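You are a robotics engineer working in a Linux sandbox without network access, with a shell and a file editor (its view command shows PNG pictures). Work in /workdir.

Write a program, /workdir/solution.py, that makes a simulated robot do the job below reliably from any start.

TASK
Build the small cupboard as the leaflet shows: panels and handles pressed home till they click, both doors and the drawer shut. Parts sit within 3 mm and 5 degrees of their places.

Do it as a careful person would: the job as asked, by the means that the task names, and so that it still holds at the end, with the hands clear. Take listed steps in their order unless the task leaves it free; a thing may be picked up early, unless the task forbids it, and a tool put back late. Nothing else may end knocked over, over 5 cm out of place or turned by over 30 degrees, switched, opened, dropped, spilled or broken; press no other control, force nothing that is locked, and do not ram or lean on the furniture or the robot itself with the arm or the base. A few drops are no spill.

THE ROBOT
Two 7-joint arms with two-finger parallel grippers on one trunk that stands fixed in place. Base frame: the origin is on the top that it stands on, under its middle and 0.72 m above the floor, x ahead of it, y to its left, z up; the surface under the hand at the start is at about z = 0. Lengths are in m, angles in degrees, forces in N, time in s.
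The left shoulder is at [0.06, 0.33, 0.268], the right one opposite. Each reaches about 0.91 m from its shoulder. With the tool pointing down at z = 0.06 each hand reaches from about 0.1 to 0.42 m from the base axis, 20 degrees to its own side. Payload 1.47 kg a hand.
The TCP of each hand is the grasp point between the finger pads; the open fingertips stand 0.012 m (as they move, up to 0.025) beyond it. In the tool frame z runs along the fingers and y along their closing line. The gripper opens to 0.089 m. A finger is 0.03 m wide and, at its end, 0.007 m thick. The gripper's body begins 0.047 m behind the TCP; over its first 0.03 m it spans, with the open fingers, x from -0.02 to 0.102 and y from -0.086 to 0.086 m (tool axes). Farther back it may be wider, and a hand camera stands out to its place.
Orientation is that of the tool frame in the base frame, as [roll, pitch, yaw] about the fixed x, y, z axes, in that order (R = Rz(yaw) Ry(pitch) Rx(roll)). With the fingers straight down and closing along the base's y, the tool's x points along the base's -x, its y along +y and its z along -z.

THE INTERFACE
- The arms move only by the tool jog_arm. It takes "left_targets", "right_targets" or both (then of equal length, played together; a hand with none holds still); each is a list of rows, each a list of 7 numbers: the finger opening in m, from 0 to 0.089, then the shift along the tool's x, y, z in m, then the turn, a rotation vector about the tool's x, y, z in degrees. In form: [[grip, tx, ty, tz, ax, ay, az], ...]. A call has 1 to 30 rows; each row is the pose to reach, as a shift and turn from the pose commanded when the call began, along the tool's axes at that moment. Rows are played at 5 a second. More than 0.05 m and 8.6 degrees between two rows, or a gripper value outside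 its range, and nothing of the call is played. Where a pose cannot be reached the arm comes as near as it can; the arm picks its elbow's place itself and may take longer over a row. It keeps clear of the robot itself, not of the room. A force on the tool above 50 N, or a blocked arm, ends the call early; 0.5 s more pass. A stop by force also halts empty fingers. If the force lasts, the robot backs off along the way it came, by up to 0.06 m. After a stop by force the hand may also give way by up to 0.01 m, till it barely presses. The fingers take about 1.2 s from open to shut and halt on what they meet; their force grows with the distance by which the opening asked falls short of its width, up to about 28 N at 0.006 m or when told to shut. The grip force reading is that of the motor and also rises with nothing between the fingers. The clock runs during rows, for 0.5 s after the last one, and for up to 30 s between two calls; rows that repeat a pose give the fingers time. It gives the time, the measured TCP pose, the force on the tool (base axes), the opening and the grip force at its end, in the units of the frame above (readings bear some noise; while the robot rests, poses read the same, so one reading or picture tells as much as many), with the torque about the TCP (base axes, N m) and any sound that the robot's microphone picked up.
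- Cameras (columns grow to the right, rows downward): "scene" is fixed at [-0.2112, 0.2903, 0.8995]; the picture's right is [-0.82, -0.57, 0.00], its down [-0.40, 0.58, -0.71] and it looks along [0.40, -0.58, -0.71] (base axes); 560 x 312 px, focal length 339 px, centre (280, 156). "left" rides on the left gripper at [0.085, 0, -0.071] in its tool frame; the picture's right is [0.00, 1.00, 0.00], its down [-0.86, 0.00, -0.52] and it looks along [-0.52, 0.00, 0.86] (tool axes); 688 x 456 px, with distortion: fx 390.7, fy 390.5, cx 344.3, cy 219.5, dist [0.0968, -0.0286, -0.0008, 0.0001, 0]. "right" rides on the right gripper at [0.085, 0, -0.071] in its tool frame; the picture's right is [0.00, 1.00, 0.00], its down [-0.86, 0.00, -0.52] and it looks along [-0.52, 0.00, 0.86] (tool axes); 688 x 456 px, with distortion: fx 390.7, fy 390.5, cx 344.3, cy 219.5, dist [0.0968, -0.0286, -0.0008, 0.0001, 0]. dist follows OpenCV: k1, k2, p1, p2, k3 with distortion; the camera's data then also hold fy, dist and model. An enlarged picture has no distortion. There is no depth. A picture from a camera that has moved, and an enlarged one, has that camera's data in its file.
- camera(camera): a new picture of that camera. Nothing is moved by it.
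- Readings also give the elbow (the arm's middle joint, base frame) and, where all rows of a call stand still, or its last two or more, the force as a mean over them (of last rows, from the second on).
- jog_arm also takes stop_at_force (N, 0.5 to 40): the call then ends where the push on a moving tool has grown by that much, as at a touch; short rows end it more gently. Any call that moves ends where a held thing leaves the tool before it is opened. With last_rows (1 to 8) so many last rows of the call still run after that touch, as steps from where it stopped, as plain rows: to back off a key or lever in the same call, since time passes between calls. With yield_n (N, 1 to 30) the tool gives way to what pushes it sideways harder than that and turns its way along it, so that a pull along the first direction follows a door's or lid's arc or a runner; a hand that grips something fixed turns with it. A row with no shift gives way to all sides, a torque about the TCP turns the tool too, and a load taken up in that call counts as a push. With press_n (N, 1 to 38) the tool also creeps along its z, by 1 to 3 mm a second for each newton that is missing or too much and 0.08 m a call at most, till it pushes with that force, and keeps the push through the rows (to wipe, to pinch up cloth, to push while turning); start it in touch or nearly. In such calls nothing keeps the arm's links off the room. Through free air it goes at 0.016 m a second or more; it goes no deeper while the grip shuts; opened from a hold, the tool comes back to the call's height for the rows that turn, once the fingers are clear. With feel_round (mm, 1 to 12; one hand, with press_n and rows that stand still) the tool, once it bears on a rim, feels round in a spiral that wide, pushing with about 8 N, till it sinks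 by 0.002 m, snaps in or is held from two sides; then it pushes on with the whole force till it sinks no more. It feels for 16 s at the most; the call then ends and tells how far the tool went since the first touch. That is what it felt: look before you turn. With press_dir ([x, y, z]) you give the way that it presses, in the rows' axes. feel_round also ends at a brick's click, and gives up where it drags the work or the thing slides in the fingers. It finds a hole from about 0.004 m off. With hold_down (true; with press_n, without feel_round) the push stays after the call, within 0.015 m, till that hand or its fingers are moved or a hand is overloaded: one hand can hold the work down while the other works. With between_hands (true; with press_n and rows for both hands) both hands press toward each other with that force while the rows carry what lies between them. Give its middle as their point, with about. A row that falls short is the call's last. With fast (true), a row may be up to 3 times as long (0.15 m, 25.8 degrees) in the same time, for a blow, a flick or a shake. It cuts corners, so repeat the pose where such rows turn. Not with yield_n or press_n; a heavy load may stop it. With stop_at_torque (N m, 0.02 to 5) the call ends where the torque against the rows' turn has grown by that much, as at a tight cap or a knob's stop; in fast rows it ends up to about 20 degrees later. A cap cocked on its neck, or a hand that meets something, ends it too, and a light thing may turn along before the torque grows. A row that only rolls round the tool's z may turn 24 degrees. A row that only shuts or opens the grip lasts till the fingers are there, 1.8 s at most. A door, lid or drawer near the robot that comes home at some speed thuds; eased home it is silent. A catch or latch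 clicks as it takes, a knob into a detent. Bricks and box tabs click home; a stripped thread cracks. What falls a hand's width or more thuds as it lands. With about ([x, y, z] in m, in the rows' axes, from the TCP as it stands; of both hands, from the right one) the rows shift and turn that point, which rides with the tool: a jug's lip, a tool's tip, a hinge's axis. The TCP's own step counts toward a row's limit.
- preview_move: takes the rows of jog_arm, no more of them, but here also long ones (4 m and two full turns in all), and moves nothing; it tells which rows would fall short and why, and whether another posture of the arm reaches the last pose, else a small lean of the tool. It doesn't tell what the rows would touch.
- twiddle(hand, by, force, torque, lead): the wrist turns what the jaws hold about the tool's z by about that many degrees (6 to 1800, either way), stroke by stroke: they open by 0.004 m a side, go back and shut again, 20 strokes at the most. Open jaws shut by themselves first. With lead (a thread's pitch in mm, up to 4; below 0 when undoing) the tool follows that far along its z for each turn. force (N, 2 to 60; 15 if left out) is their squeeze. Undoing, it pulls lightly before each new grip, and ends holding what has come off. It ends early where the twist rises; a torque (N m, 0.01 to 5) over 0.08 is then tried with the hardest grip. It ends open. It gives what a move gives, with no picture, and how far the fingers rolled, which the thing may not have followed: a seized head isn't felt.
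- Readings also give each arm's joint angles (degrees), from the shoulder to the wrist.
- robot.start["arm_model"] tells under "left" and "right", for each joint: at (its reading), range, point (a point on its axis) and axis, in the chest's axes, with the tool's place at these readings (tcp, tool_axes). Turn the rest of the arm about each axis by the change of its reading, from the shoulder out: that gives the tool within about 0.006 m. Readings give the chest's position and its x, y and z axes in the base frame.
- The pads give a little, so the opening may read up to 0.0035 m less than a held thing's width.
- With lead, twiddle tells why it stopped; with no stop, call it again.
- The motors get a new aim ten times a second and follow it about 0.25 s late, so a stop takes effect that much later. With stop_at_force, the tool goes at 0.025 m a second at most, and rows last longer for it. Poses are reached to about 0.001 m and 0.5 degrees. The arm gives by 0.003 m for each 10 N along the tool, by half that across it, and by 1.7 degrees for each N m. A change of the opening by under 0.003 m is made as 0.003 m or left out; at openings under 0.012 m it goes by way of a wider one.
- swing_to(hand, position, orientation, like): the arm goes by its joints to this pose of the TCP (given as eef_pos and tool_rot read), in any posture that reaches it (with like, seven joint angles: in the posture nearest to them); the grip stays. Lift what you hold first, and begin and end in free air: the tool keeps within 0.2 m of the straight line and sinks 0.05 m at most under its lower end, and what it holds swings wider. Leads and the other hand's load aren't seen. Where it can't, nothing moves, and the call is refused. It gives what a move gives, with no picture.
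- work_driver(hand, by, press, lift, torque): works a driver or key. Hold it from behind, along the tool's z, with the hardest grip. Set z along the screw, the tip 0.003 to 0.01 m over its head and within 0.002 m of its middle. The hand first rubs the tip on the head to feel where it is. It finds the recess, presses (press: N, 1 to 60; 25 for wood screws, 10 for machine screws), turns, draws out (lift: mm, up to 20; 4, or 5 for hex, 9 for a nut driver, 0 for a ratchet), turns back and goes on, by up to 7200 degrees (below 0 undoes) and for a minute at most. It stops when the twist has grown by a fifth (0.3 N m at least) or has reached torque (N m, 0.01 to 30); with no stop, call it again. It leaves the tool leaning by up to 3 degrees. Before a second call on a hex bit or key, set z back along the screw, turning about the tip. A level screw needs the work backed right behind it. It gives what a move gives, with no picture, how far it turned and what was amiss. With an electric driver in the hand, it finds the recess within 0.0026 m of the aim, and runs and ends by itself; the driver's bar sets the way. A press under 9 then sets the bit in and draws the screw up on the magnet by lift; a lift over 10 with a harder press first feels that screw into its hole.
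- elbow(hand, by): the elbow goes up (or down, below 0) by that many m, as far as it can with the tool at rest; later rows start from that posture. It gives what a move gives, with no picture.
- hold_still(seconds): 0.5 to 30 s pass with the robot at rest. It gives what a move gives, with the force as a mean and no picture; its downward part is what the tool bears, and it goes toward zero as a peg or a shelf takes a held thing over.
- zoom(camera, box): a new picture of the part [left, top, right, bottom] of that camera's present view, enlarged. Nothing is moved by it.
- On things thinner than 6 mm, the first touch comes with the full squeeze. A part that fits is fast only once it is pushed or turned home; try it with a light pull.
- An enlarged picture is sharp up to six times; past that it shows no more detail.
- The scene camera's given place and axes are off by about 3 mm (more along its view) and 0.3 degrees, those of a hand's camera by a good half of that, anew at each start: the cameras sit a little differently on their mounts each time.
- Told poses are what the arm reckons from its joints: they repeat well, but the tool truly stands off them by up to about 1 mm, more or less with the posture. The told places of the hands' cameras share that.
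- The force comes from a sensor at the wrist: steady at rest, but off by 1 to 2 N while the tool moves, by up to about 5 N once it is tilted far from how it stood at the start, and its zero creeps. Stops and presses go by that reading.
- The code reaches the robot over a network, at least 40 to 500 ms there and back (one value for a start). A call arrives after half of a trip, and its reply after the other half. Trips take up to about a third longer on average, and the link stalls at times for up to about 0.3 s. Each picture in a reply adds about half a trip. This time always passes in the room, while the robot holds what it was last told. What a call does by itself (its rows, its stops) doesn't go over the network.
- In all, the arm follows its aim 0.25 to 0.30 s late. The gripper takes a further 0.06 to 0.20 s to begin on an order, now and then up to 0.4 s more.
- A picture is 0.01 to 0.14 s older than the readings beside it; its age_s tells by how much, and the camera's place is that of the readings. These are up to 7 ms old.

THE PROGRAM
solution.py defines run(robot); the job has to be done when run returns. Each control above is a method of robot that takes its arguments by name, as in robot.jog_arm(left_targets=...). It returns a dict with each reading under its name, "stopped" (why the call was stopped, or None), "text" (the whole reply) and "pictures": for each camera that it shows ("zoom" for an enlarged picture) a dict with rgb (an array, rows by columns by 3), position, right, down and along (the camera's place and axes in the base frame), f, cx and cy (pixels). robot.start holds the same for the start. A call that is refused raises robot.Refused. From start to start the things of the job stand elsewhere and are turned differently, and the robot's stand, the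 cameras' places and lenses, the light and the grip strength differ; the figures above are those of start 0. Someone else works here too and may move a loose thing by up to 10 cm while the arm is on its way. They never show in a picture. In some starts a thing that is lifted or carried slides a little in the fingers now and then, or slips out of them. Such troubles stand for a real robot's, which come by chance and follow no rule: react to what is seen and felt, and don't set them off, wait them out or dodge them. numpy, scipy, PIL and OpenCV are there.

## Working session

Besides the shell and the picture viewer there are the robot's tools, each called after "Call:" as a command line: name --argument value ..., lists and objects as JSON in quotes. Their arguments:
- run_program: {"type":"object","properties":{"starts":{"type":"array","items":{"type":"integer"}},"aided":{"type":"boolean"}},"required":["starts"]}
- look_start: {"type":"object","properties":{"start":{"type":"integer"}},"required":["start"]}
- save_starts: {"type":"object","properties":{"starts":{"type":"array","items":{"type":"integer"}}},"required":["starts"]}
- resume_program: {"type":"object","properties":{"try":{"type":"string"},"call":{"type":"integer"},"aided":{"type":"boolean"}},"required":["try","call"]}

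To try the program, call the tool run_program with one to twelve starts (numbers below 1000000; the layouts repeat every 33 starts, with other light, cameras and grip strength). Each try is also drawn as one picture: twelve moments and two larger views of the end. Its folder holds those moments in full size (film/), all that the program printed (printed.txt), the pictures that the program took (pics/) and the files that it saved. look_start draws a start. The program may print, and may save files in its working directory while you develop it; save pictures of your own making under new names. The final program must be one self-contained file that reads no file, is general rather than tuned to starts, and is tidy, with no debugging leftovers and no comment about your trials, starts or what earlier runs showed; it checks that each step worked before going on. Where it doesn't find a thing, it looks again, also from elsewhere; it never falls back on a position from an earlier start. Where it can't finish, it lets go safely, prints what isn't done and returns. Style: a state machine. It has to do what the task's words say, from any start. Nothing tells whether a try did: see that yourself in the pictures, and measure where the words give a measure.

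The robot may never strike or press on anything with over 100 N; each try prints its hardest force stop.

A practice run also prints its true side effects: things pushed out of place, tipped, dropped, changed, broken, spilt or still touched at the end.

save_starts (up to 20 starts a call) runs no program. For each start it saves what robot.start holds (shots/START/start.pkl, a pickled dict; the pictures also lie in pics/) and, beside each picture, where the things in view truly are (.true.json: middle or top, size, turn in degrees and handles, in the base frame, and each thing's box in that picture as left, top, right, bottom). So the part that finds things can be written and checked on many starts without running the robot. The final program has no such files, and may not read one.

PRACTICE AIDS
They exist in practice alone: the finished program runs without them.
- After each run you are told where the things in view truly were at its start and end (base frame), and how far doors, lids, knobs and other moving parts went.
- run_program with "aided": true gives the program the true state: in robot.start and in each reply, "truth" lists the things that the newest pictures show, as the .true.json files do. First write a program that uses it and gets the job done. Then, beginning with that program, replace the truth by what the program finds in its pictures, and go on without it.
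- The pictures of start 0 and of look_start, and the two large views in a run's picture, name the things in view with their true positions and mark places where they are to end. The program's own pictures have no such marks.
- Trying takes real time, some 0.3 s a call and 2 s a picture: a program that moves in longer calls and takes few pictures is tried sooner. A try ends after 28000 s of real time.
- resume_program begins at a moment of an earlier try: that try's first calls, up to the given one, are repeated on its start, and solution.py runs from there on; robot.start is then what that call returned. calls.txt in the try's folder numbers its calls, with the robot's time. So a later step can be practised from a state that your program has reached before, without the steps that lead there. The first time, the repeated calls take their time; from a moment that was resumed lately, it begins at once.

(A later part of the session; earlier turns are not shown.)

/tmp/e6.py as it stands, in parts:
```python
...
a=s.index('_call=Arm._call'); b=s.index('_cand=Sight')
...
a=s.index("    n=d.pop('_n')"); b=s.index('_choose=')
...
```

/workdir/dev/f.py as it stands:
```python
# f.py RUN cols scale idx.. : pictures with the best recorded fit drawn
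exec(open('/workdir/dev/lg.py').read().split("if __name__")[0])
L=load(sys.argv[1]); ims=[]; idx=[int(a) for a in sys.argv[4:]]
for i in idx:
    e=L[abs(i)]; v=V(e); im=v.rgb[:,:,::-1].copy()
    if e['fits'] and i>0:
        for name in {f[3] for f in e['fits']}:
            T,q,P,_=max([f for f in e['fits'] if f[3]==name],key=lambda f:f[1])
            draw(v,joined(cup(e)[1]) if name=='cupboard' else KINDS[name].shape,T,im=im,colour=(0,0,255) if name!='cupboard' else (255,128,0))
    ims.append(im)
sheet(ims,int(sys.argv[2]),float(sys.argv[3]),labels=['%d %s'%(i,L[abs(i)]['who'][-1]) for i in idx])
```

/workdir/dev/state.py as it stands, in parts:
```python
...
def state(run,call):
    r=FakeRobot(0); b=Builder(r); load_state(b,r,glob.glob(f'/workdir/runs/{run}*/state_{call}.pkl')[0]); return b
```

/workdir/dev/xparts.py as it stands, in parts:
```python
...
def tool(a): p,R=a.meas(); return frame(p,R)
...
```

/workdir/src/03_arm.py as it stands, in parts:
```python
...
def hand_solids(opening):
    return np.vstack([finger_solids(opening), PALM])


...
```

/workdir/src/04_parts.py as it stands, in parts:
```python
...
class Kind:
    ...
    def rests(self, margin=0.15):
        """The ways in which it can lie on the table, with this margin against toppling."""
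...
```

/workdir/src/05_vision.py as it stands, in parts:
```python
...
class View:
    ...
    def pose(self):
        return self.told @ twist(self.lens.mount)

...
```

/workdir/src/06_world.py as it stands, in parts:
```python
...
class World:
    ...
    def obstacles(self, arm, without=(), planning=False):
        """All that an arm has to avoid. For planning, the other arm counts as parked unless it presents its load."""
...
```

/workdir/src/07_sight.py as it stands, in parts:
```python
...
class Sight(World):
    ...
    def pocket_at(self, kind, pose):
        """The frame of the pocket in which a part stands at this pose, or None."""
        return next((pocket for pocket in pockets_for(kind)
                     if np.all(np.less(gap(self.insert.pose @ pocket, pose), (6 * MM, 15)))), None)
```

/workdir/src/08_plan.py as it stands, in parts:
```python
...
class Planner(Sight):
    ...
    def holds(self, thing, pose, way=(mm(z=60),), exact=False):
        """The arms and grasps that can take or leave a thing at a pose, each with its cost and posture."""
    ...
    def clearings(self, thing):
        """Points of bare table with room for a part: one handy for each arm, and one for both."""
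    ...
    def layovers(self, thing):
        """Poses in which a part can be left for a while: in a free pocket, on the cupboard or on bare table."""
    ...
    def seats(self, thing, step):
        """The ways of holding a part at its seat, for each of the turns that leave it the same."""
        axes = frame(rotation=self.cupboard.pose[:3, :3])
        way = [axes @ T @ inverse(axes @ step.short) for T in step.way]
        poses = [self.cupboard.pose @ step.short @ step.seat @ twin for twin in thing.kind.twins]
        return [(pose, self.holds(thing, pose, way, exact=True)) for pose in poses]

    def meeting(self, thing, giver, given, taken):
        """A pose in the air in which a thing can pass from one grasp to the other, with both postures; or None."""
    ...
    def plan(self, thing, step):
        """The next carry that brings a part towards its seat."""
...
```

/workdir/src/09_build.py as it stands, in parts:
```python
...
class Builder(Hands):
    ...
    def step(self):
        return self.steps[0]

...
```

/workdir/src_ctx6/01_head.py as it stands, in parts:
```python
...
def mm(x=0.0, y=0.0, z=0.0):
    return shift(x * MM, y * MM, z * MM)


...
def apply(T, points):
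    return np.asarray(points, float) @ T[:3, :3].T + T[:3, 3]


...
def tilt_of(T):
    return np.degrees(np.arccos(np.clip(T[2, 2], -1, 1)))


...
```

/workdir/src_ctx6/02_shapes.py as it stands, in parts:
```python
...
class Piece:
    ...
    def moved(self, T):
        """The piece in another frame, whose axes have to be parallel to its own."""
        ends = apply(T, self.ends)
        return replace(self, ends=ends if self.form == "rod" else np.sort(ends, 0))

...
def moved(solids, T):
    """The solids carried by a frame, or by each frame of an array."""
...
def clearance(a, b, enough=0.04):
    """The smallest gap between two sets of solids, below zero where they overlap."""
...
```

View /workdir/dev/m.png

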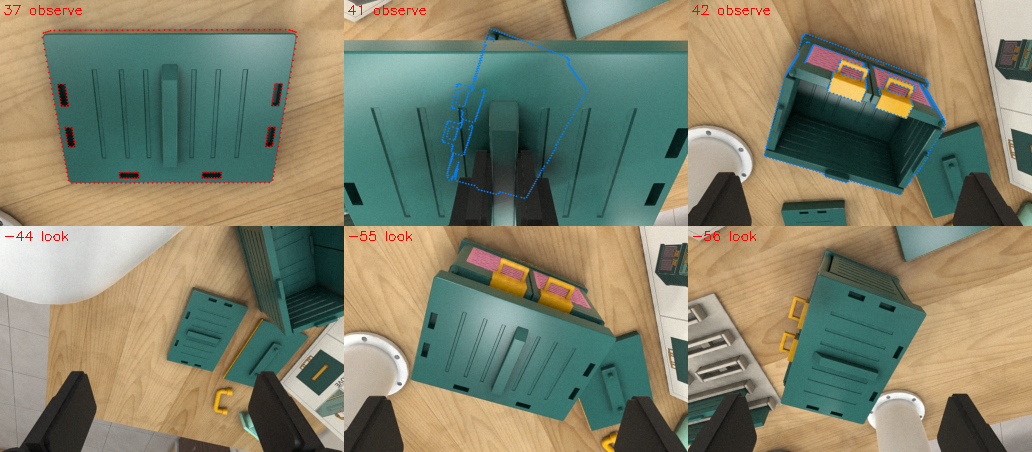

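```bash
cd /workdir && for s in 165 166 169 171 172 174 175 176; do echo "$s: $(grep -E 'observe (cupboard|plinth)| is in' runs/029_start$s/out.txt | sed -E 's/.* ([lr]) observe.* q(.....)err (\[.*\]) (\S+).*/\1\3\4/; s/The (.)[a-z]* ?(.).* is in\./|\1\2/' | tr -s ' ' | tr '\n' ' ' | sed 's/\[ /[/g')"; done; for s in 165 166 169 171 172 174 175 176; do echo "$s: $(grep -E '^      h|is in|Trouble' runs/029_start$s/out.txt | sed -E 's/The (.)[a-z]* ?(.).* is in\./\1\2|/; s/\(0.0 0.0\)//; s/Trouble: the/!/' | tr -s ' ' | tr -d '\n' | cut -c1-900)"; done
```

```text
165: |tb r[0.1 2.3]-0.1 |ts r[-1. 1.9]-0.2 l[-1.2 0.3]-0.4 |ts l[-1. -0.]-0.3 r[-0.4 1.7]-0.0 r[-0.4 2.3]0.4 |ld r[-0.9 2.2]0.5 |rd r[-0.3 2.6]0.1 |dh r[-0.3 2.4]0.0 |dh r[-0.1 3. ]-0.0 r[-0.1 3. ]-0.0 r[1.5 3.4]0.7 r[2.7 3.4]0.9 r[-0.5 3. ]0.1 r[-0.2 3.1]0.1 r[-0.2 3.1]0.1 
166: |tb r[-0.8 -0.2]0.5 l[0.1 0.2]0.4 |ts l[0. -0.]-0.2 |ts l[-0. 0.2]0.8 r[-0.8 -0.1]0.8 |ld r[-0.6 -1.1]0.7 |rd r[-1.1 -1. ]0.6 |dh r[-1.2 -0.8]0.5 |dh r[-1. -1.1]0.5 |sf r[-0.3 -1.3]0.4 |lb r[-1.7 -0.8]0.4 |ls r[-0.5 -0.8]0.2 |ls r[-1.1 -0.4]0.4 |tp r[-0.8 -1.2]0.2 |ch r[-0.9 -1. ]0.3 |dr r[-1.5 -0.8]0.1 
169: |tb l[-0.2 -0.6]-0.1 |ts l[0. -1.2]-0.1 |ts l[0.7 -1.2]0.8 |ld l[0.6 -1.1]0.7 |rd l[-0.5 -0.9]0.7 |dh l[-0.6 -0.8]0.7 r[-1.8 -2.8]1.1 |dh r[-1.3 -2.7]-0.3 r[-0.3 -2.8]-0.0 |sf r[-1.3 -3.7]-0.1 l[-0.4 -0.7]-0.2 |lb l[-0.5 -0.8]-0.0 r[-1.6 -2. ]0.3 |ls r[-1.2 -3.1]0.4 l[0.5 -0.3]-0.0 |ls l[0.2 -0.1]0.0 |tp l[0. -1.6]-0.1 |ch l[-0.2 -1.9]-0.1 r[-1.4 -2.4]0.3 r[-1.5 -2.5]0.4 r[-1.1 -2.4]0.8 |dr r[-1. -3.7]-0.6 
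171: |tb r[1.6 1.2]0.3 |ts r[1.6 0.8]0.4 |ts r[1.3 1.1]-0.1 |ld r[0.9 0.9]0.3 |rd r[1.3 0.4]0.5 |dh r[1.3 0.5]0.6 r[1.3 0.8]0.6 |dh r[1.4 0.8]0.7 |sf r[1.1 1.9]-0.5 |lb r[1.4 1.7]0.4 |ls r[0.9 1.2]-0.0 |ls r[1.3 0.5]-0.1 |tp r[1.3 1.2]-0.5 |ch r[1.4 1.8]0.4 r[1.1 1.1]-0.4 |dr r[0.9 1.5]-0.2 
172: |tb l[-1.2 0.7]-0.2 |ts l[-0.8 0.9]-0.3 |ts l[-1.5 1. ]0.0 |ld l[-1.2 1.9]-0.2 l[-1.3 0.8]0.5 |rd l[-1.3 0.8]-0.4 r[-1.8 0.5]0.4 |dh r[-1.2 1.8]-0.1 |dh r[-0.9 1.1]0.3 l[-1.1 0.3]0.1 |sf l[-1.8 1. ]-0.4 |lb l[-1.8 0.9]-0.3 r[-1.7 1.1]0.0 |ls r[-1.9 1. ]-0.1 l[-2.2 1.1]-0.7 |ls l[-2.1 0.5]0.2 |tp l[-1.1 0.5]0.2 |ch l[-1.4 0.7]0.1 r[-0.9 0.5]0.4 |dr l[-2.2 2.1]-0.9 
174: |tb l[-0.7 0.2]0.4 l[-0.6 -0.3]0.3 l[0.1 0.9]0.2 |ts l[-0.2 0.6]0.3 |ts l[-0.4 -0.4]0.1 r[0.3 -0. ]-0.0 |ld r[0.5 0.2]-0.1 |rd r[0.6 0.5]0.0 |dh r[0.5 0.1]0.0 r[0.1 0.4]0.1 |dh r[0.2 0.5]0.0 |sf r[-0.2 -0.1]0.0 |lb r[0.3 -0.3]0.1 |ls r[0.1 0.3]-0.0 r[0.2 0.1]0.2 
175: |tb l[1.5 -0.6]0.1 l[1.1 -0.1]0.2 l[0.3 -1.6]0.1 |ts l[0.2 -1.5]0.1 |ts l[0.3 -1.8]-0.0 |ld l[0.5 -2.2]0.4 |rd l[0.2 -2.4]0.5 r[-0.6 -1.6]0.4 r[-0.7 -1.8]0.3 |dh r[-0.7 -0.7]0.3 l[0.5 -1.2]0.4 |dh l[0.2 -0.9]0.3 r[-0.4 -0.5]0.4 |sf r[-0. -1.8]0.2 |lb r[-0.2 -1.5]0.2 |ls r[-0.3 -0.9]0.2 |ls r[-0.3 -1.2]-0.1 |tp r[-0.2 -1.5]-0.2 |ch r[-0.5 -1.3]-0.3 |dr r[0. -1.2]-0.2 
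176: |tb r[-0.8 0.9]-0.6 |ts r[-0.7 -0. ]0.3 |ts r[-1. 0.2]0.3 |ld r[-1.2 0. ]0.2 |rd r[-1.1 0.1]0.3 |dh r[-1.2 0.2]0.2 r[-1.2 0.5]0.2 |dh r[-1. 0.3]0.2 |sf r[-1.4 1. ]0.1 |lb r[-1.3 0.9]-0.1 |ls r[-0.9 0.9]-0.2 |ls r[-1.1 0.7]-0.3 |tp r[-1.1 0.7]-0.3 |ch r[-1.2 0.9]-0.3 |dr r[-1.6 -0.7]-0.2 
165:  h8.0  h0.9 (0.0 -1.6)tb| h1.4 ts| h7.9  h8.2 (0.0 -1.6) h1.1 (0.0 1.6)ts| h6.5  h8.1 (0.0 -1.6) h8.0 (0.0 1.6) h8.1 (-1.8 0.0) h5.1 (1.8 0.0) h4.9 (1.8 0.0) h5.1 (1.8 0.0) h4.7  h4.7  h4.6  h-0.2 (0.0 -1.6)ld| h8.3  h0.2 (0.0 -1.6)rd|dh|dh| h8.0  h7.3 (0.0 -1.6) h7.9 (0.0 1.6) h8.1 (-1.8 0.0) h8.0 (1.8 0.0) h8.0  h7.9 (0.0 -1.6) h8.2 (0.0 1.6) h7.9 (-1.8 0.0) h7.8 (1.8 0.0) h7.7 (-1.8 -1.6) h7.9 (-1.8 1.6) h7.7 (1.8 -1.6) h7.9 (1.8 1.6) h8.0 (0.0 -3.2) h7.9 (0.0 3.2) h8.0 (-3.6 0.0) h8.1 (3.6 0.0)! shelf does not go into its seat.! shelf slipped out of the fingers.! shelf slipped out of the fingers.Trouble: no hand can bring the shelf to its seat.Trouble: no hand can bring the shelf to its seat.
166:  h1.0 tb| h1.2 ts| h1.2 ts| h7.8  h7.8 (0.0 -1.6) h-0.1 (0.0 1.6)ld| h7.9  h8.2 (0.0 -1.6) h0.1 (0.0 1.6)rd|dh|dh| h1.4 sf| h7.1  h0.2 (0.0 -1.6)lb| h7.1  h7.1 (0.0 -1.6) h7.1 (0.0 1.6) h7.0 (-1.8 0.0) h0.3 (1.8 0.0)ls| h7.0  h7.0 (0.0 -1.6) h7.0 (0.0 1.6) h7.2 (-1.8 0.0) h-0.0 (1.8 0.0)ls| h7.1  h7.2 (0.0 -1.6) h7.2 (0.0 1.6) h7.2 (-1.8 0.0) h0.9 (1.8 0.0)tp| h6.3  h6.4  h1.3 ch|dr|
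169:  h1.4 tb| h1.2 ts| h1.4 ts| h8.1  h8.1 (0.0 -1.6) h-0.2 (0.0 1.6)ld| h-0.1 rd|! fingers missed the door handle.dh|dh|! shelf slipped out of the fingers. h0.2 sf| h0.5 lb| h7.7  h7.8 (0.0 -1.6) h8.1 (0.0 1.6) h7.9 (-1.8 0.0) h0.8 (1.8 0.0)ls| h0.8 ls| h4.7  h0.6 tp| h7.2  h8.0 (0.0 -1.6) h6.1 (0.0 1.6) h6.4 (0.0 1.6) h6.4 (0.0 1.6) h5.4 (-1.8 0.0) h1.3 (-1.8 0.0)ch|! drawer does not go into its seat.! drawer slipped out of the fingers.dr|
171:  h1.0 tb| h1.0 ts| h1.4 ts| h4.8  h4.8  h4.8  h6.1 (0.0 -1.6) h0.1 (0.0 -1.6)ld| h6.7  h-0.0 (0.0 -1.6)rd|dh|! fingers missed the door handle.! door handle is not where it was.dh| h4.9  h1.4 sf| h7.1  h-0.8 (0.0 -1.6)lb| h4.6  h0.5 ls| h0.5 ls| h0.8 tp| h4.3  h1.3 ch|dr|
172:  h8.0  h1.7 (0.0 -1.6)tb| h1.0 ts| h1.8 ts| h7.8  h7.8 (0.0 -1.6) h8.2 (0.0 1.6) h8.4 (-1.8 0.0) h0.0 (1.8 0.0)ld| h8.6  h8.6 (0.0 -1.6) h8.3 (0.0 1.6) h8.3 (-1.8 0.0) h8.4 (1.8 0.0) h8.4  h6.5 (0.0 -1.6) h8.3 (0.0 1.6) h8.2 (-1.8 0.0) h0.2 (1.8 0.0)rd|dh|dh| h6.2  h1.8 sf| h7.3  h7.4 (0.0 -1.6) h7.3 (0.0 1.6) h7.2 (-1.8 0.0) h0.8 (1.8 0.0)lb| h0.6 ls| h7.3  h4.5 (0.0 -1.6) h0.5 (0.0 -1.6)ls| h8.1  h8.1 (0.0 -1.6) h7.8 (0.0 1.6) h8.5 (-1.8 0.0) h5.3 (1.8 0.0) h1.1 (1.8 0.0)tp| h1.4 ch|dr|
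174:  h1.2 tb| h1.4 ts| h1.4 ts| h-0.4 ld| h5.0  h5.0  h5.0  h7.9 (0.0 -1.6) h4.8 (0.0 1.6) h4.7 (0.0 1.6) h4.9 (0.0 1.6) h5.2 (-1.8 0.0) h5.0 (-1.8 0.0) h0.2 (-1.8 0.0)rd|dh|! fingers missed the door handle.! door handle is not where it was.dh| h5.8  h1.4 sf| h0.3 lb| h0.2 ls|! low side slipped out of the fingers.Trouble: no hand can bring the low side to its seat.Trouble: no hand can bring the low side to its seat.
175:  h1.3 tb| h1.1 ts| h1.5 ts| h0.2 ld| h0.1 rd|! fingers missed the door handle.! door handle is not where it was.dh|dh| h1.5 sf| h7.4  h0.6 (0.0 -1.6)lb| h5.1  h0.4 ls| h4.2  h0.4 ls| h7.3  h7.4 (0.0 -1.6) h0.5 (0.0 1.6)tp| h6.9  h7.7 (0.0 -1.6) h4.4 (0.0 1.6) h1.2 (0.0 1.6)ch|dr|
176:  h1.5 tb| h1.5 ts| h0.7 ts| h0.1 ld| h0.2 rd|dh|! door handle slipped out of the fingers.dh| h5.7  h1.8 sf| h0.7 lb| h6.7  h6.7 (0.0 -1.6) h-0.2 (0.0 1.6)ls| h1.4 ls| h0.7 tp| h1.2 ch|dr|
```

```bash
cd /workdir && for d in runs/02[6-9]_*; do grep -B1 -A9 "slipped out" $d/out.txt 2>/dev/null | grep -E "left the tool|slipped|^  confirm" | sed -E 's/F\[.*\] w/w/; s/stopped: the held.*the m//' | cut -c1-120 | tr '\n' ' ' | sed "s/Trouble: the//g; s/slipped out of the fingers.//g; s/#/\n  #/g" | sed "1s|^|${d#runs/}|" ; echo; done | grep -v '^$'; for d in runs/029_*; do echo ${d#runs/} $(grep -o "sounded.*applied [1-9].*" $d/out.txt | tr '\n' ';') $(grep -c REFUSED $d/out.txt); done; grep -h REFUSED runs/029*/out.txt | cut -c1-260 | head
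```

```text
026_start101   
  #262 l bring z265.1 w0.0    right door  
028_start115   
  #366 r travel z161.1 w0.0 row 4: the held thing left the tool; the commanded pose is now the mea   door handle    confirm door handle True 363.9 -790.8 0.0 y-88.4 t0.0 False err [-0.9  1.5] 0.6 
028_start118   
  #307 l put_down z237.6 w54.8 row 6: the held thing left the tool; the commanded pose is now the mea   left door    confirm left door False 212.0 -264.7 37.1 y125.3 t82.9 False err [-207.9  -43.6] 15.3   confirm left door True 23.0 -141.7 1.0 y-19.6 t90.7 False err [-3.6 -4.8] -0.6 tilt 91/90 
028_start137   
  #408 l put_down z196.5 w0.0  thud  door handle    confirm door handle True 443.6 409.4 8.0 y145.4 t83.6 False err [-0.  -8.4] 0.4 tilt 84/180 
029_start165   
  #458 r bring z223.4 w0.0  thud  shelf    confirm shelf True 257.7 -511.4 0.0 y92.0 t0.0 False err [-1.4  1.3] 0.0    
  #486 r bring z240.9 w0.0    shelf    confirm shelf True 314.3 -319.4 151.2 y-42.6 t179.8 False err [-0.4  2.2] 0.4 
029_start169   
  #292 r bring z244.5 w0.0    shelf    confirm shelf True 263.3 -47.4 9.9 y-90.6 t7.2 False err [-1.5 -1.6] 0.4 tilt 7/7    
  #729 r put_down z217.6 w0.0  thud  drawer    confirm drawer True 469.6 -366.1 0.0 y27.4 t0.0 False err [-0.1  1.9] 0.4 
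029_start174   
  #423 r bring z320.2 w0.0  thud  low side    confirm low side True 246.3 -58.2 11.3 y-71.8 t46.8 False err [-0.9  0.4] 0.2 tilt 47/47 
029_start176   
  #229 r bring z196.6 w0.0  thud  door handle    confirm door handle True 74.7 -535.0 0.0 y-11.4 t0.0 False err [1.1 1. ] -0.4 
029_start165 sounded 2.1 applied 2.1;sounded 6.1 applied 6.1; 0
029_start166 0
029_start169 sounded 4.5 applied 4.5;sounded 3.4 applied 3.4;sounded 3.8 applied 3.8; 0
029_start171 sounded 4.8 applied 4.8;sounded 9.7 applied 9.7;sounded 3.0 applied 3.0; 0
029_start172 0
029_start174 sounded 16.1 applied 16.1; 0
029_start175 1
029_start176 sounded 2.8 applied 2.8;sounded 1.9 applied 1.9; 0
   REFUSED swing_to it found no way there; nothing moved [ 28   8   4 102 -74  28  70] [ -12  -33    9  146 -100   -6   49] ['run', 'run', 'lay_over', 'put_down', 'travel']
```

```bash
cd /workdir && python dev/f.py 029_start174 3 0.5 -53 56 57; awk '/PLAN drawer/,0' runs/029_start169/out.txt | grep -v "truth" | cut -c1-170 | sed 's/  */ /g' | head -70
```

```text
#562 t1194 PLAN drawer right g0 cost 0.4 final True q [ -3 9 0 137 0 33 150] -> [ 79 1 0 120 0 58 -10]
 v60 r observe cupboard [-1.1 -0.5 0. ] [0. 0. 0.4] q0.84 err [-1.4 -2.4] 0.3 
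#570 t1213 PLAN drawer right g0 cost 0.2 final True q [ -3 9 0 137 0 33 150] -> [ 79 1 0 120 0 58 -11]
 v61 r observe drawer [-3.2 -0.9 0. ] [0. 0. 0.3] q0.97 err [-0.8 1.4] 0.4 
 #584 r slide_drawer z202.4 F[-0.8 -1.2 -2.3] w8.1 
 #585 r slide_drawer z202.3 F[-0.8 -1.1 -2.5] w8.1 
 #586 r slide_drawer z203.2 F[-0.8 -1.1 -2.4] w8.1 T [17. -6. -1.] [ 74.1 128.8]
 #587 r slide_drawer z202.5 F[-0.8 -1.1 -2.2] w8.1 T [16. -6. -1.] [ 75.1 128.8]
 #588 r slide_drawer z203.1 F[-0.8 -1. -2. ] w8.1 T [15. -8. -1.] [ 76.6 129.4]
 #589 r slide_drawer z203.3 F[-1. -1.2 -2.2] w8.1 T [ 18. -10. -1.] [ 78.3 129.1]
 #590 r slide_drawer z203.2 F[-1. -1.1 -2.3] w8.1 T [ 16. -10. -1.] [ 79.2 129.4]
 #591 r slide_drawer z203.0 F[-0.7 -1.2 -2.5] w8.1 T [17. -5. -1.] [ 81. 129.1]
 #592 r slide_drawer z203.0 F[-0.6 -1.2 -2.4] w8.1 T [18. -5. -2.] [ 82.2 129.1]
 #593 r slide_drawer z202.2 F[-0.4 -1.1 -2.1] w8.1 T [17. -2. -2.] [ 83.1 129.1]
 #594 r slide_drawer z203.1 F[-0.8 -0.9 -2.7] w8.1 T [14. -8. -2.] [ 85.3 128.8]
 #595 r slide_drawer z203.2 F[-2.4 -1. -1.3] w8.1 T [ 15. -10. -2.] [ 85.6 128.9]
 #596 r slide_drawer z202.7 F[-0.7 -0.8 -2.2] w8.1 
 #597 r slide_drawer z203.9 F[-0.9 -1.2 -2.2] w8.1 
 #598 r slide_drawer z204.8 F[-0.9 -1.3 -2.2] w8.1 
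 #599 r slide_drawer z204.1 F[-0.8 -1.2 -2.2] w8.1 T [18. -6. -1.] [ 84. 129.1]
 #600 r slide_drawer z203.8 F[-0.8 -0.9 -2. ] w8.1 T [13. -7. -3.] [ 85.9 129.1]
 #601 r slide_drawer z204.5 F[-1. -0.9 -2.2] w8.1 T [ 13. -10. -1.] [ 86.7 129. ]
 #602 r slide_drawer z204.9 F[-3.2 -1.5 -0.3] w8.1 T [ 19. -15. -3.] [ 88.3 129.4]
 #603 r slide_drawer z204.2 F[-0.9 -1.2 -2.2] w8.1 
 #604 r slide_drawer z204.1 F[-0.8 -1.2 -2.3] w8.1 
 #605 r slide_drawer z204.0 F[-0.9 -1. -2.2] w8.1 T [16. -8. -1.] [ 86.1 130.3]
 #606 r slide_drawer z204.4 F[-0.9 -1. -2.4] w8.1 T [15. -7. -1.] [ 87.3 130.6]
 #607 r slide_drawer z205.1 F[-3.6 -1.2 -0.4] w8.1 T [ 15. -14. -4.] [ 88.6 130.6]
 #608 r slide_drawer z204.0 F[-0.9 -1. -2.3] w8.1 
 #609 r slide_drawer z203.8 F[-1.1 -1.2 -2.1] w8.1 
 #610 r slide_drawer z204.7 F[-0.8 -1. -2.3] w8.1 
 #611 r slide_drawer z203.8 F[-0.9 -1.1 -2.1] w8.1 T [16. -9. -1.] [ 86.9 132.4]
 #612 r slide_drawer z205.0 F[-2.2 -1.2 -0.5] w8.1 T [ 17. -15. -3.] [ 88.4 132.6]
 #613 r slide_drawer z203.9 F[-1.1 -1.4 -1.9] w8.1 
 #614 r slide_drawer z203.8 F[-0.7 -1.1 -2.2] w8.1 
 #615 r slide_drawer z204.7 F[-0.9 -1.3 -2. ] w8.1 T [19. -9. -1.] [ 86.5 131. ]
 #616 r slide_drawer z204.2 F[-1.1 -1.1 -1.9] w8.1 T [19. -9. -1.] [ 87.4 131. ]
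 #617 r slide_drawer z204.9 F[-3.5 -1.1 -0.3] w8.1 T [ 14. -12. -4.] [ 88.4 131. ]
 #618 r slide_drawer z203.9 F[-1.3 -1.1 -2. ] w8.1 
 #619 r slide_drawer z204.3 F[-1.3 -1. -2.3] w8.1 
 #620 r slide_drawer z203.8 F[-1.1 -0.9 -2.2] w8.1 
 #621 r slide_drawer z203.9 F[-1.2 -0.8 -1.7] w8.1 T [ 15. -11. -2.] [ 86.5 132. ]
 #622 r slide_drawer z204.3 F[-2.5 -1.1 -1.1] w8.1 T [15. -9. -4.] [ 87.7 132.1]
 #623 r slide_drawer z203.7 F[-1.1 -1.2 -2.5] w8.1 
 #624 r slide_drawer z203.6 F[-1. -1.1 -2.2] w8.1 
 #625 r slide_drawer z204.3 F[-1. -1. -2.2] w8.1 T [ 16. -11. -1.] [ 85.5 133.1]
 #626 r slide_drawer z203.8 F[-1.9 -1.4 -1.8] w8.1 T [ 19. -10. -2.] [ 87. 133.1]
 #627 r slide_drawer z204.7 F[-3.2 -1.4 -0.8] w8.1 T [ 21. -13. -1.] [ 87.8 133.2]
 #628 r slide_drawer z204.0 F[-0.9 -1.1 -2.2] w8.1 
 #629 r slide_drawer z203.9 F[-0.9 -0.9 -2.2] w8.1 
 #630 r slide_drawer z204.3 F[-1. -1.1 -2.3] w8.1 
 #631 r slide_drawer z203.5 F[-1.1 -1.2 -2.6] w8.1 T [ 19. -12. -2.] [ 86.1 131.2]
 #632 r slide_drawer z204.4 F[-1.1 -1.2 -2.4] w8.1 T [ 19. -11. -2.] [ 86.8 131.2]
 #633 r slide_drawer z204.9 F[-3.5 -1.3 -0.9] w8.1 T [ 17. -17. -3.] [ 88.3 131.7]
 #634 r slide_drawer z203.8 F[-1. -1.2 -2.2] w8.1 
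 #635 r slide_drawer z204.7 F[-1. -1.1 -2.1] w8.1 
 #636 r slide_drawer z203.9 F[-0.9 -1.2 -2.3] w8.1 
 #637 r slide_drawer z203.9 F[-1.5 -1. -1.6] w8.1 T [ 17. -12. -1.] [ 86.7 130.3]
 #638 r slide_drawer z204.0 F[-3.2 -1.3 -0.4] w8.1 T [ 16. -14. -2.] [ 87.2 130.3]
 #639 r slide_drawer z204.1 F[-1.3 -1.1 -2.5] w8.1 
 #640 r slide_drawer z203.8 F[-1.2 -1. -2.1] w8.1 
 #641 r slide_drawer z203.8 F[-1.2 -1. -2.1] w8.1 
 #642 r slide_drawer z204.4 F[-1.3 -1.2 -1.8] w8.1 T [ 19. -15. -1.] [ 84.7 129.1]
 #643 r slide_drawer z204.7 F[-1. -1.1 -2.2] w8.1 T [ 18. -10. -1.] [ 86.9 129.2]
 #644 r slide_drawer z204.3 F[-2.6 -1. -0.9] w8.1 T [ 18. -11. -2.] [ 87.3 129.1]
 #645 r slide_drawer z204.2 F[-1. -1.2 -2.5] w8.1 
 v62 r observe cupboard [-0.1 -0.1 0. ] [0. 0. 0.] q0.80 err [-1.5 -2.5] 0.4 
 #660 r slide_drawer z202.3 F[-1.3 -1.3 -2.2] w8.1 
 #661 r slide_drawer z203.0 F[-1.5 -1.4 -2.2] w8.1 
 #662 r slide_drawer z202.5 F[-1.3 -1.3 -2.3] w8.1 T [ 20. -14. -2.] [ 73.4 129.9]
```

View /workdir/dev/m.png

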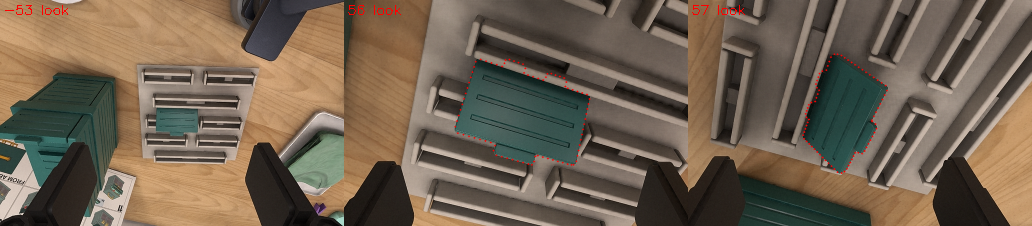

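```bash
cd /workdir && cat > dev/dr.py <<'E'
import re,sys,glob,numpy as np
for d in sorted(glob.glob('/workdir/runs/%s*'%sys.argv[1])):
    out=[];prev=None;x0=None
    for l in open(d+'/out.txt'):
        m=re.match(r'\s+#(\d+) . (slide_drawer|shut) z([\d.]+) F\[(.*?)\].*?T \[(.*?)\] \[(.*?)\]',l)
        if 'Trouble' in l and 'drawer' in l or 'observe drawer' in l or 'sounded' in l and x0 is not None: out.append('|'+' '.join(l.split()[1:9])+'|'); x0=None
        if not m or m[2]=='shut': continue
        F,T,p=[np.array(m[k].split(),float) for k in(4,5,6)]
        if x0 is None: x0,F0,T0=p,F,T
        if np.linalg.norm((F-F0)[:2])>1.0: out.append('%.0f z%s dF%s dT%s'%(np.linalg.norm(p-x0),m[3],np.round(F-F0,1),np.int32(T-T0)))
    print(d[-12:],*out[:int(sys.argv[2])],sep='\n   ')
E
python dev/dr.py 029 5 | tr -s ' '; awk '/PLAN drawer/,0' runs/029_start169/out.txt | grep -v "slide_drawer" | cut -c1-170 | sed 's/  */ /g' | sed -n 5,14p
```

```text
029_start165
029_start166
 |r observe drawer [1. 2.6 0. ] [|
 25 z202.8 dF[ 2.3 -0.6 0.1] dT[ 0 3 -1]
029_start169
 |r observe drawer [-3.2 -0.9 0. ] [0.|
 12 z203.2 dF[-1.6 0.1 1.1] dT[-2 -4 -1]
 14 z204.9 dF[-2.4 -0.4 2.1] dT[ 2 -9 -2]
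 15 z205.1 dF[-2.8 -0.1 2. ] dT[-2 -8 -3]
 15 z205.0 dF[-1.4 -0.1 1.9] dT[ 0 -9 -2]
029_start171
 |r observe drawer [-5.3 -1.8 0. ] [0.|
 11 z203.0 dF[-1.2 1.8 1.8] dT[ 0 -4 6]
 14 z204.7 dF[-1.3 1.5 1.4] dT[ 2 -5 7]
 15 z205.4 dF[-0.4 1.4 2. ] dT[ 5 -8 6]
 14 z204.8 dF[-1.6 2.1 2.2] dT[ 1 -5 4]
029_start172
 |r observe drawer [-0.5 3.9 0. ] [0.|
029_start174
029_start175
 |r observe drawer [0.2 0.6 0. ] [0.|
 27 z203.2 dF[ 0.5 -1. 0.2] dT[-6 -3 9]
 46 z203.0 dF[ 0.5 -0.9 0.5] dT[-4 1 9]
 60 z202.7 dF[ 0.5 -1.2 0. ] dT[-4 0 12]
 68 z202.4 dF[ 0.8 -1.2 0.4] dT[0 5 8]
029_start176
 |r observe drawer [3.2 2. 0. ] [|
 v62 r observe cupboard [-0.1 -0.1 0. ] [0. 0. 0.] q0.80 err [-1.5 -2.5] 0.4 
Trouble: the drawer does not go into its seat.
 #729 r put_down z217.6 F[-1.4 -1.2 -1.3] w0.0 stopped: the held thing left the tool; the commanded pose is now the m thud
Trouble: the drawer slipped out of the fingers.
 v65 seek drawer 470.0 -364.4 52.4 y-152.5 t179.4 q0.79
 v68 confirm drawer [ 1.2 -0.9 -0.5] [ 0.5 -0. 0.1] q0.74
 v68 seek drawer 469.6 -365.6 -1.5 y27.5 t0.3 q0.75
 v68 lying drawer 469.6 -366.1 0.0 y27.4 t0.0 q0.70
 confirm drawer True 469.6 -366.1 0.0 y27.4 t0.0 False err [-0.1 1.9] 0.4
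 v69 r observe cupboard [0.4 1.1 0. ] [0. 0. 0.5] q0.83 err [-1.1 -2.4] 0.8 
```

```bash
cd /workdir && sed -n 289,352p src/05_vision.py; cat dev/state.py; ls runs/029_start174/state_*  | tail -3; grep -n -B3 -A8 "missed" runs/029_start171/out.txt | grep -v "   #" | cut -c1-150 | head -20
```

```text
        middles = tries[:, :3] @ np.r_[shape.middle, 1]
        pivots = middles if axes is None else axes[:3, 3]
        middles = pivots + spins.apply(middles - pivots) + steps[:, :3] @ R.T
        tries = posed(shape, middles, spins.as_matrix() @ tries[:, :3, :3]).reshape(len(poses), -1, 4, 4)
        tries = np.concatenate([poses[:, None], tries], 1)
        results = overlap(tries.reshape(-1, 4, 4)).reshape(len(poses), -1)
        poses, scores = tries[np.arange(len(poses)), results.argmax(1)], results.max(1)
    return list(poses[np.argsort(-scores)[:keep]])


def by_merit(pair):
    return pair[0]


def judged(shape, pose, views, others, *arguments):
    """A fitted pose and its merit, which is 1 where the outline and the colours match all over."""
    pose, share = fit(shape, pose, views, others, *arguments)
    return (2 * share + agreement(shape, pose, views, others)) / 3, pose


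def locate(shape, guess, views, others, freedom=ON_TABLE, axes=None):
    """The merit and the pose of the best match of a shape that should be near the guess."""
    best = judged(shape, guess, views, others, freedom, axes)
    if best[0] < GOOD:
        rough = hunt(shape, [guess] * 8, Overlap(shape, views, others), freedom, axes)
        for reaches, start in product((WIDER, FINE), (rough[0], guess, rough[-1])):
            merit, pose = judged(shape, guess, views, others, freedom, axes, reaches, start)
            best = (merit, pose) if merit > best[0] + 0.02 else best
            if best[0] > GOOD:
                break
    return best


def seek(shape, near, radius, views, others, upright=False):
    """The merit and the pose of the best match of a shape around a point, however it lies or leans."""
    random, best, known = np.random.default_rng(0), (0.0, None), grown(others, 3 * MM)
    turns = turn("z", np.arange(4) * 90)[:, :3, :3] if upright else Rotation.create_group("O").as_matrix()
    freedom = np.array(ON_TABLE if upright else FREE) * [*[min(1, np.ptp(shape.bounds) / 0.1)] * 3, 2, 2, 2]
    for _ in range(4):
        overlap = Overlap(shape, views, known)
        points = near + random.normal(size=(60000, 3)) * radius / 2
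        points[:, 2] = shape.middle[2] if upright else 0.25 * random.random(len(points)) ** 3
        points = points[np.argsort(-overlap.at(points) - 0.3 * len(views) * random.random(len(points)))[:400]]
        spins = turn("z", random.uniform(0, 90, 2000))[:, :3, :3] @ random.choice(turns, 2000)
        rough = hunt(shape, posed(shape, np.tile(points, (5, 1)), spins), overlap, freedom)[0]
        twins = posed(shape, apply(rough, shape.middle), rough[:3, :3] @ turns)
        for start in hunt(shape, twins, overlap, 0.4 * freedom, keep=8):
            if apply(start, shape.corners)[:, 2].min() > -0.03:
                found = judged(shape, start, views, others, freedom, None, WIDER if upright else WIDER[1:])
                best = max(best, found, key=by_merit)
        if best[0] > 0.75:
            break
        known = np.vstack([known, grown(moved(shape.solids, rough), 0.02)])
    return best


def lying(kind, near, views, others):
    """The merit and the pose of the best match of a part that lies on the table near a point."""
    overlap, starts = Overlap(kind.shape, views, others), []
    freedom = np.array(ON_TABLE) * [0.5, 0.5, 0, 0, 0, 1.5]
    for rest, sector in product(kind.rests(0.03), range(0, 360, 60)):
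        starts += hunt(kind.shape, [kind.laid(rest, near, sector + yaw) for yaw in (0, 20, 40)], overlap, freedom, keep=1)
    likeliest = np.argsort(-overlap(np.array(starts)))[:20]
    return max((judged(kind.shape, starts[k], views, others) for k in likeliest), key=by_merit)
exec(open('/workdir/dev/lg.py').read().split("if __name__")[0])
import io,os,traceback
H=open('/workdir/dev/hooks.py').read()
class Spy: pass
exec(H[H.index('def _ids'):H.index('_choose=')])
def state(run,call):
    r=FakeRobot(0); b=Builder(r); load_state(b,r,glob.glob(f'/workdir/runs/{run}*/state_{call}.pkl')[0]); return b
runs/029_start174/state_85.pkl
runs/029_start174/state_96.pkl
runs/029_start174/state_99.pkl
106-   truth: cup [-0.9 -1. ] 0.6 | door hand [-25.3 -61.1 112. ] y0 t0
107-#225 t407 PLAN door handle right g0 cost 0.0 final True q [-72  23   0 122   0  34   0] -> [ 20 -19   0 153   0  46  -6]
108-  v30 r observe door handle [-0.8  1.6  0. ] [0.  0.  1.1] q0.99 err [-1.4  1.8] 0.4 
109:Trouble: the fingers missed the door handle.
110-#236 t427 PLAN door handle right g0 cost 0.5 final True q [-72  23   0 121   0  34   0] -> [ 20 -19   0 153   0  46  -6]
111-  v31 r observe door handle [0. 0. 0.] [0. 0. 0.] q-0.33 err [-85.2  44.5] 14.4 NOT SEEN
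112-Trouble: the door handle is not where it was.
113-  v34 seek door handle 224.1 -709.7 1.5 y94.0 t1.9 q0.82
114-  v37 confirm door handle [-0.3  0.2 -2.6] [ 1.3 -1.1  0.1] q0.98
115-  v37 seek door handle 224.0 -710.1 -1.1 y94.1 t0.3 q0.98
116-  v37 lying door handle 224.2 -710.1 0.0 y94.0 t0.0 q0.89
117-  confirm door handle True 224.0 -710.1 -1.1 y94.1 t0.3 False err [-0.5  0.7] 0.1
```

```bash
cd /workdir && cat > dev/t37.py <<'E'
# t37.py RUN CALL : why does the plan fail?
exec(open('/workdir/dev/state.py').read())
b=state(sys.argv[1],sys.argv[2]); th=min([t for t in b.things if t.kind is b.step.kind],key=lambda t:t.pocket is not None); G=th.kind.grasps
print(th.kind.name,th.pose[:3,3],tilt_of(th.pose))
f=lambda h:[(a.side[0],G.index(g),round(float(c),1)) for (a,g),(c,q) in h.items()]
print('here',f(b.holds(th,th.pose)))
ob=b.obstacles(b.left,[th],planning=True)
print([(i,int(1000*clearance(moved(hand_solids(g.opening),[th.pose@g.tool,th.pose@g.tool@mm(z=-25)]),ob))) for i,g in enumerate(G) if (th.pose@g.tool)[2,2]<-.3])
t=time.time()
try: m=b.plan(th,b.step); print(m.arm.side,G.index(m.grasp) if m.thing is th else 'cup',m.then and G.index(m.then.grasp),m.cost,m.final)
except Trouble as e: print(e)
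print(time.time()-t)
E
ls runs/029_start174/ | grep state | sort -t_ -k2 -n | tail -1; python -W ignore dev/t37.py 029_start174 $(ls runs/029_start174/ | grep state | sed 's/[^0-9]//g' | sort -n | tail -1)
```

```text
state_445.pkl
low side [ 0.25 -0.06  0.01] 46.77306419612267
here [('l', 32, 3.4), ('l', 33, 3.3), ('r', 32, 3.7), ('r', 33, 4.2)]
[(0, -18), (1, -18), (2, -18), (3, -18), (4, -18), (5, -18), (6, -12), (7, -9), (8, -12), (9, -14), (10, -14), (11, -12), (12, -12), (13, -9), (14, -14), (15, -14), (16, -12), (17, -12), (18, -12), (19, -14), (20, -45), (21, -12), (22, -25), (23, -12), (24, -45), (25, -14), (32, 22), (33, 17), (34, -23), (35, -23), (36, -23), (37, -23), (51, -62), (57, -62), (62, -21), (66, -21)]
no hand can bring the low side to its seat
9.143784046173096
```

```bash
cd /workdir && cat > /tmp/t.py <<'E'
exec(open('/workdir/dev/state.py').read())
b=state('029_start174',445); th=min([t for t in b.things if t.kind is b.step.kind],key=lambda t:t.pocket is not None); G=th.kind.grasps
def ok(a,c):
    pair=(a,c); ways = [grasp.tool @ np.array([mm(z=-back) for back in (0, 50, 100)]) for grasp in pair]
    return clearance(*map(moved,[hand_solids(g.opening) for g in pair],ways))
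for i in range(26,38): print(i,G[i].tool[:3,3]*1000,G[i].tool[:3,2],[(j,int(1000*ok(G[i],G[j]))) for j in range(26) if ok(G[i],G[j])>.015])
T=b.seats(th,b.step); print([[(a.side[0],G.index(g)) for a,g in h] for p,h in T])
print(b.clearings(th),[a.shoulder for a in b.arms])
E
python -W ignore /tmp/t.py; cat dev/t35.py | head -20
```

```text
26 [ 0.   21.33 72.5 ] [ 0. -1.  0.] []
27 [ 0.   21.33 72.5 ] [ 0. -1.  0.] []
28 [-17.   21.6 -17.5] [ 0. -1.  0.] [(0, 22), (1, 23), (2, 22), (3, 22), (4, 22), (5, 23), (6, 26), (7, 26), (8, 28), (9, 26), (10, 26), (11, 26), (12, 28), (13, 26), (14, 26), (15, 26), (16, 27), (17, 29), (18, 36), (19, 34), (20, 34), (21, 27), (22, 36), (23, 29), (24, 34), (25, 34)]
29 [-17.   21.6 -17.5] [ 0. -1.  0.] [(2, 20), (4, 20), (6, 18), (7, 20), (8, 18), (9, 26), (10, 18), (11, 18), (12, 18), (13, 20), (14, 18), (15, 26), (16, 27), (17, 18), (18, 36), (19, 18), (20, 34), (21, 27), (22, 36), (23, 18), (24, 34), (25, 18)]
30 [ 17.   21.6 -17.5] [ 0. -1.  0.] [(0, 22), (1, 22), (2, 23), (3, 22), (4, 23), (5, 22), (6, 27), (7, 36), (8, 29), (9, 34), (10, 34), (11, 27), (12, 29), (13, 36), (14, 34), (15, 34), (16, 26), (17, 28), (18, 26), (19, 26), (20, 26), (21, 26), (22, 26), (23, 28), (24, 26), (25, 26)]
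31 [ 17.   21.6 -17.5] [ 0. -1.  0.] [(1, 20), (5, 20), (6, 27), (7, 36), (8, 18), (9, 34), (10, 18), (11, 27), (12, 18), (13, 36), (14, 18), (15, 34), (16, 18), (17, 18), (18, 20), (19, 18), (20, 26), (21, 18), (22, 20), (23, 18), (24, 26), (25, 18)]
32 [  0.   -21.33  72.5 ] [0. 1. 0.] []
33 [  0.   -21.33  72.5 ] [0. 1. 0.] []
34 [-17.  -21.6 -17.5] [0. 1. 0.] [(2, 20), (4, 20), (6, 18), (7, 20), (8, 18), (9, 26), (10, 18), (11, 18), (12, 18), (13, 20), (14, 18), (15, 26), (16, 27), (17, 18), (18, 36), (19, 18), (20, 34), (21, 27), (22, 36), (23, 18), (24, 34), (25, 18)]
35 [-17.  -21.6 -17.5] [0. 1. 0.] [(0, 22), (1, 23), (2, 22), (3, 22), (4, 22), (5, 23), (6, 26), (7, 26), (8, 28), (9, 26), (10, 26), (11, 26), (12, 28), (13, 26), (14, 26), (15, 26), (16, 27), (17, 29), (18, 36), (19, 34), (20, 34), (21, 27), (22, 36), (23, 29), (24, 34), (25, 34)]
36 [ 17.  -21.6 -17.5] [0. 1. 0.] [(1, 20), (5, 20), (6, 27), (7, 36), (8, 18), (9, 34), (10, 18), (11, 27), (12, 18), (13, 36), (14, 18), (15, 34), (16, 18), (17, 18), (18, 20), (19, 18), (20, 26), (21, 18), (22, 20), (23, 18), (24, 26), (25, 18)]
37 [ 17.  -21.6 -17.5] [0. 1. 0.] [(0, 22), (1, 22), (2, 23), (3, 22), (4, 23), (5, 22), (6, 27), (7, 36), (8, 29), (9, 34), (10, 34), (11, 27), (12, 29), (13, 36), (14, 34), (15, 34), (16, 26), (17, 28), (18, 26), (19, 26), (20, 26), (21, 26), (22, 26), (23, 28), (24, 26), (25, 26)]
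[[('l', 0), ('l', 2), ('l', 3), ('l', 4), ('l', 8), ('l', 10), ('l', 12), ('l', 14), ('l', 16), ('l', 21), ('r', 0), ('r', 1), ('r', 2), ('r', 3), ('r', 4), ('r', 5), ('r', 6), ('r', 7), ('r', 8), ('r', 9), ('r', 10), ('r', 11), ('r', 12), ('r', 13), ('r', 14), ('r', 15), ('r', 16), ('r', 21)], [('l', 0), ('l', 1), ('l', 3), ('l', 5), ('l', 6), ('l', 11), ('l', 17), ('l', 19), ('l', 23), ('l', 25), ('r', 0), ('r', 1), ('r', 2), ('r', 3), ('r', 4), ('r', 5), ('r', 6), ('r', 11), ('r', 16), ('r', 17), ('r', 18), ('r', 19), ('r', 20), ('r', 21), ('r', 22), ('r', 23), ('r', 24), ('r', 25)]]
[[ 0.07 -0.71  0.  ]
 [ 0.09 -0.1   0.  ]
 [ 0.49  0.18  0.  ]] [array([0.06, 0.33, 0.27]), array([ 0.06, -0.33,  0.27])]
exec(open('/workdir/dev/drops.py').read().split("if __name__")[0].replace("exec(open('/workdir/dev/t13.py').read().split(\"","")) if 0 else None
src=open('/workdir/dev/drops.py').read(); exec(src[:src.rindex("if __name__")])
K={k.name:k for k in (CLIP,LOW_BACK,LOW_SIDE,LEFT_DOOR)}[sys.argv[1]]
R=K.rests(.05); print([(updesc(r),np.round(r[2,:3],2)) for r in R], len(K.rests()))
for i,g in enumerate(K.grasps):
    row=[(updesc(r),lowest(moved(hand_solids(g.opening),r@g.tool))*1000,lowest(moved(finger_solids(g.width)[:2],r@g.tool))*1000,180-tilt_of(r@g.tool)) for r in R]
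    ok=['%s(%.0f)'%(n,t) for n,l,f,t in row if l>.5 and t<75]
    near=['%s[%.1f,%.1f,%.0f]'%(n,l,f,t) for n,l,f,t in row if l<=.5 and t<66]
    if g.cost>=3: print(i,'w%.0f c%.1f'%(g.width*1000,g.cost),'closed %.1f'%(1000*clearance(moved(finger_solids(g.width+MM),g.tool),K.shape.solids)),ok,near)
```

```bash
cd /workdir && cat >> /tmp/t.py <<'E'
t=time.time()
for arm in b.arms: print(arm.side,[(i,j) for i in (34,35,36,37) for j in (6,7,8,9,11,13,16,18,21) if b.meeting(th,arm,G[i],G[j])],time.time()-t)
S=[(p,b.holds(th,p)) for p in b.layovers(th) if b.pocket_at(th.kind,p) is None]
from collections import defaultdict
D=defaultdict(Counter)
for p,h in S:
    for a,g in h: D[(tuple(np.round(apply(p,th.kind.shape.middle)[:2],2)),round(p[2,1]))][a.side[0]+str(G.index(g))]+=1
for k,v in D.items(): print(k,dict(v))
print(len(th.kind.rests()),len(S))
E
python -W ignore /tmp/t.py | tail -n +17
```

```text
left [(34, 9), (34, 16), (34, 18), (34, 21), (35, 6), (35, 7), (35, 8), (35, 9), (35, 11), (35, 13), (35, 16), (35, 18), (35, 21), (36, 6), (36, 7), (36, 9), (36, 11), (36, 13), (37, 6), (37, 7), (37, 8), (37, 9), (37, 11), (37, 13), (37, 16), (37, 18), (37, 21)] 0.26401543617248535
right [(34, 9), (34, 16), (34, 18), (34, 21), (35, 6), (35, 7), (35, 8), (35, 9), (35, 11), (35, 13), (35, 16), (35, 18), (35, 21), (36, 6), (36, 7), (36, 9), (36, 11), (36, 13), (37, 6), (37, 7), (37, 8), (37, 9), (37, 11), (37, 13), (37, 16), (37, 18), (37, 21)] 0.5279436111450195
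((np.float64(0.07), np.float64(-0.71)), 1) {'r26': 8, 'r27': 8, 'r28': 8, 'r29': 8, 'r30': 8, 'r31': 8}
((np.float64(0.07), np.float64(-0.71)), -1) {'r32': 8, 'r33': 8, 'r34': 8, 'r35': 8, 'r36': 8, 'r37': 8}
((np.float64(0.09), np.float64(-0.1)), 1) {'l26': 6, 'l27': 6, 'l30': 4, 'l31': 5, 'r30': 2, 'r31': 2, 'l28': 5, 'l29': 5, 'r26': 3, 'r27': 3, 'r28': 2, 'r29': 2}
((np.float64(0.09), np.float64(-0.1)), -1) {'l32': 6, 'l33': 6, 'l34': 5, 'l35': 4, 'r34': 2, 'r35': 2, 'l36': 5, 'l37': 5, 'r32': 3, 'r33': 3, 'r36': 2, 'r37': 2}
((np.float64(0.49), np.float64(0.18)), 1) {'l26': 8, 'l27': 8, 'l28': 8, 'l29': 8, 'l30': 8, 'l31': 8, 'r26': 8, 'r27': 8, 'r28': 8, 'r29': 8, 'r30': 8, 'r31': 8}
((np.float64(0.49), np.float64(0.18)), -1) {'l32': 8, 'l33': 8, 'l34': 8, 'l35': 8, 'l36': 8, 'l37': 8, 'r32': 8, 'r33': 8, 'r34': 8, 'r35': 8, 'r36': 8, 'r37': 8}
1 48
```

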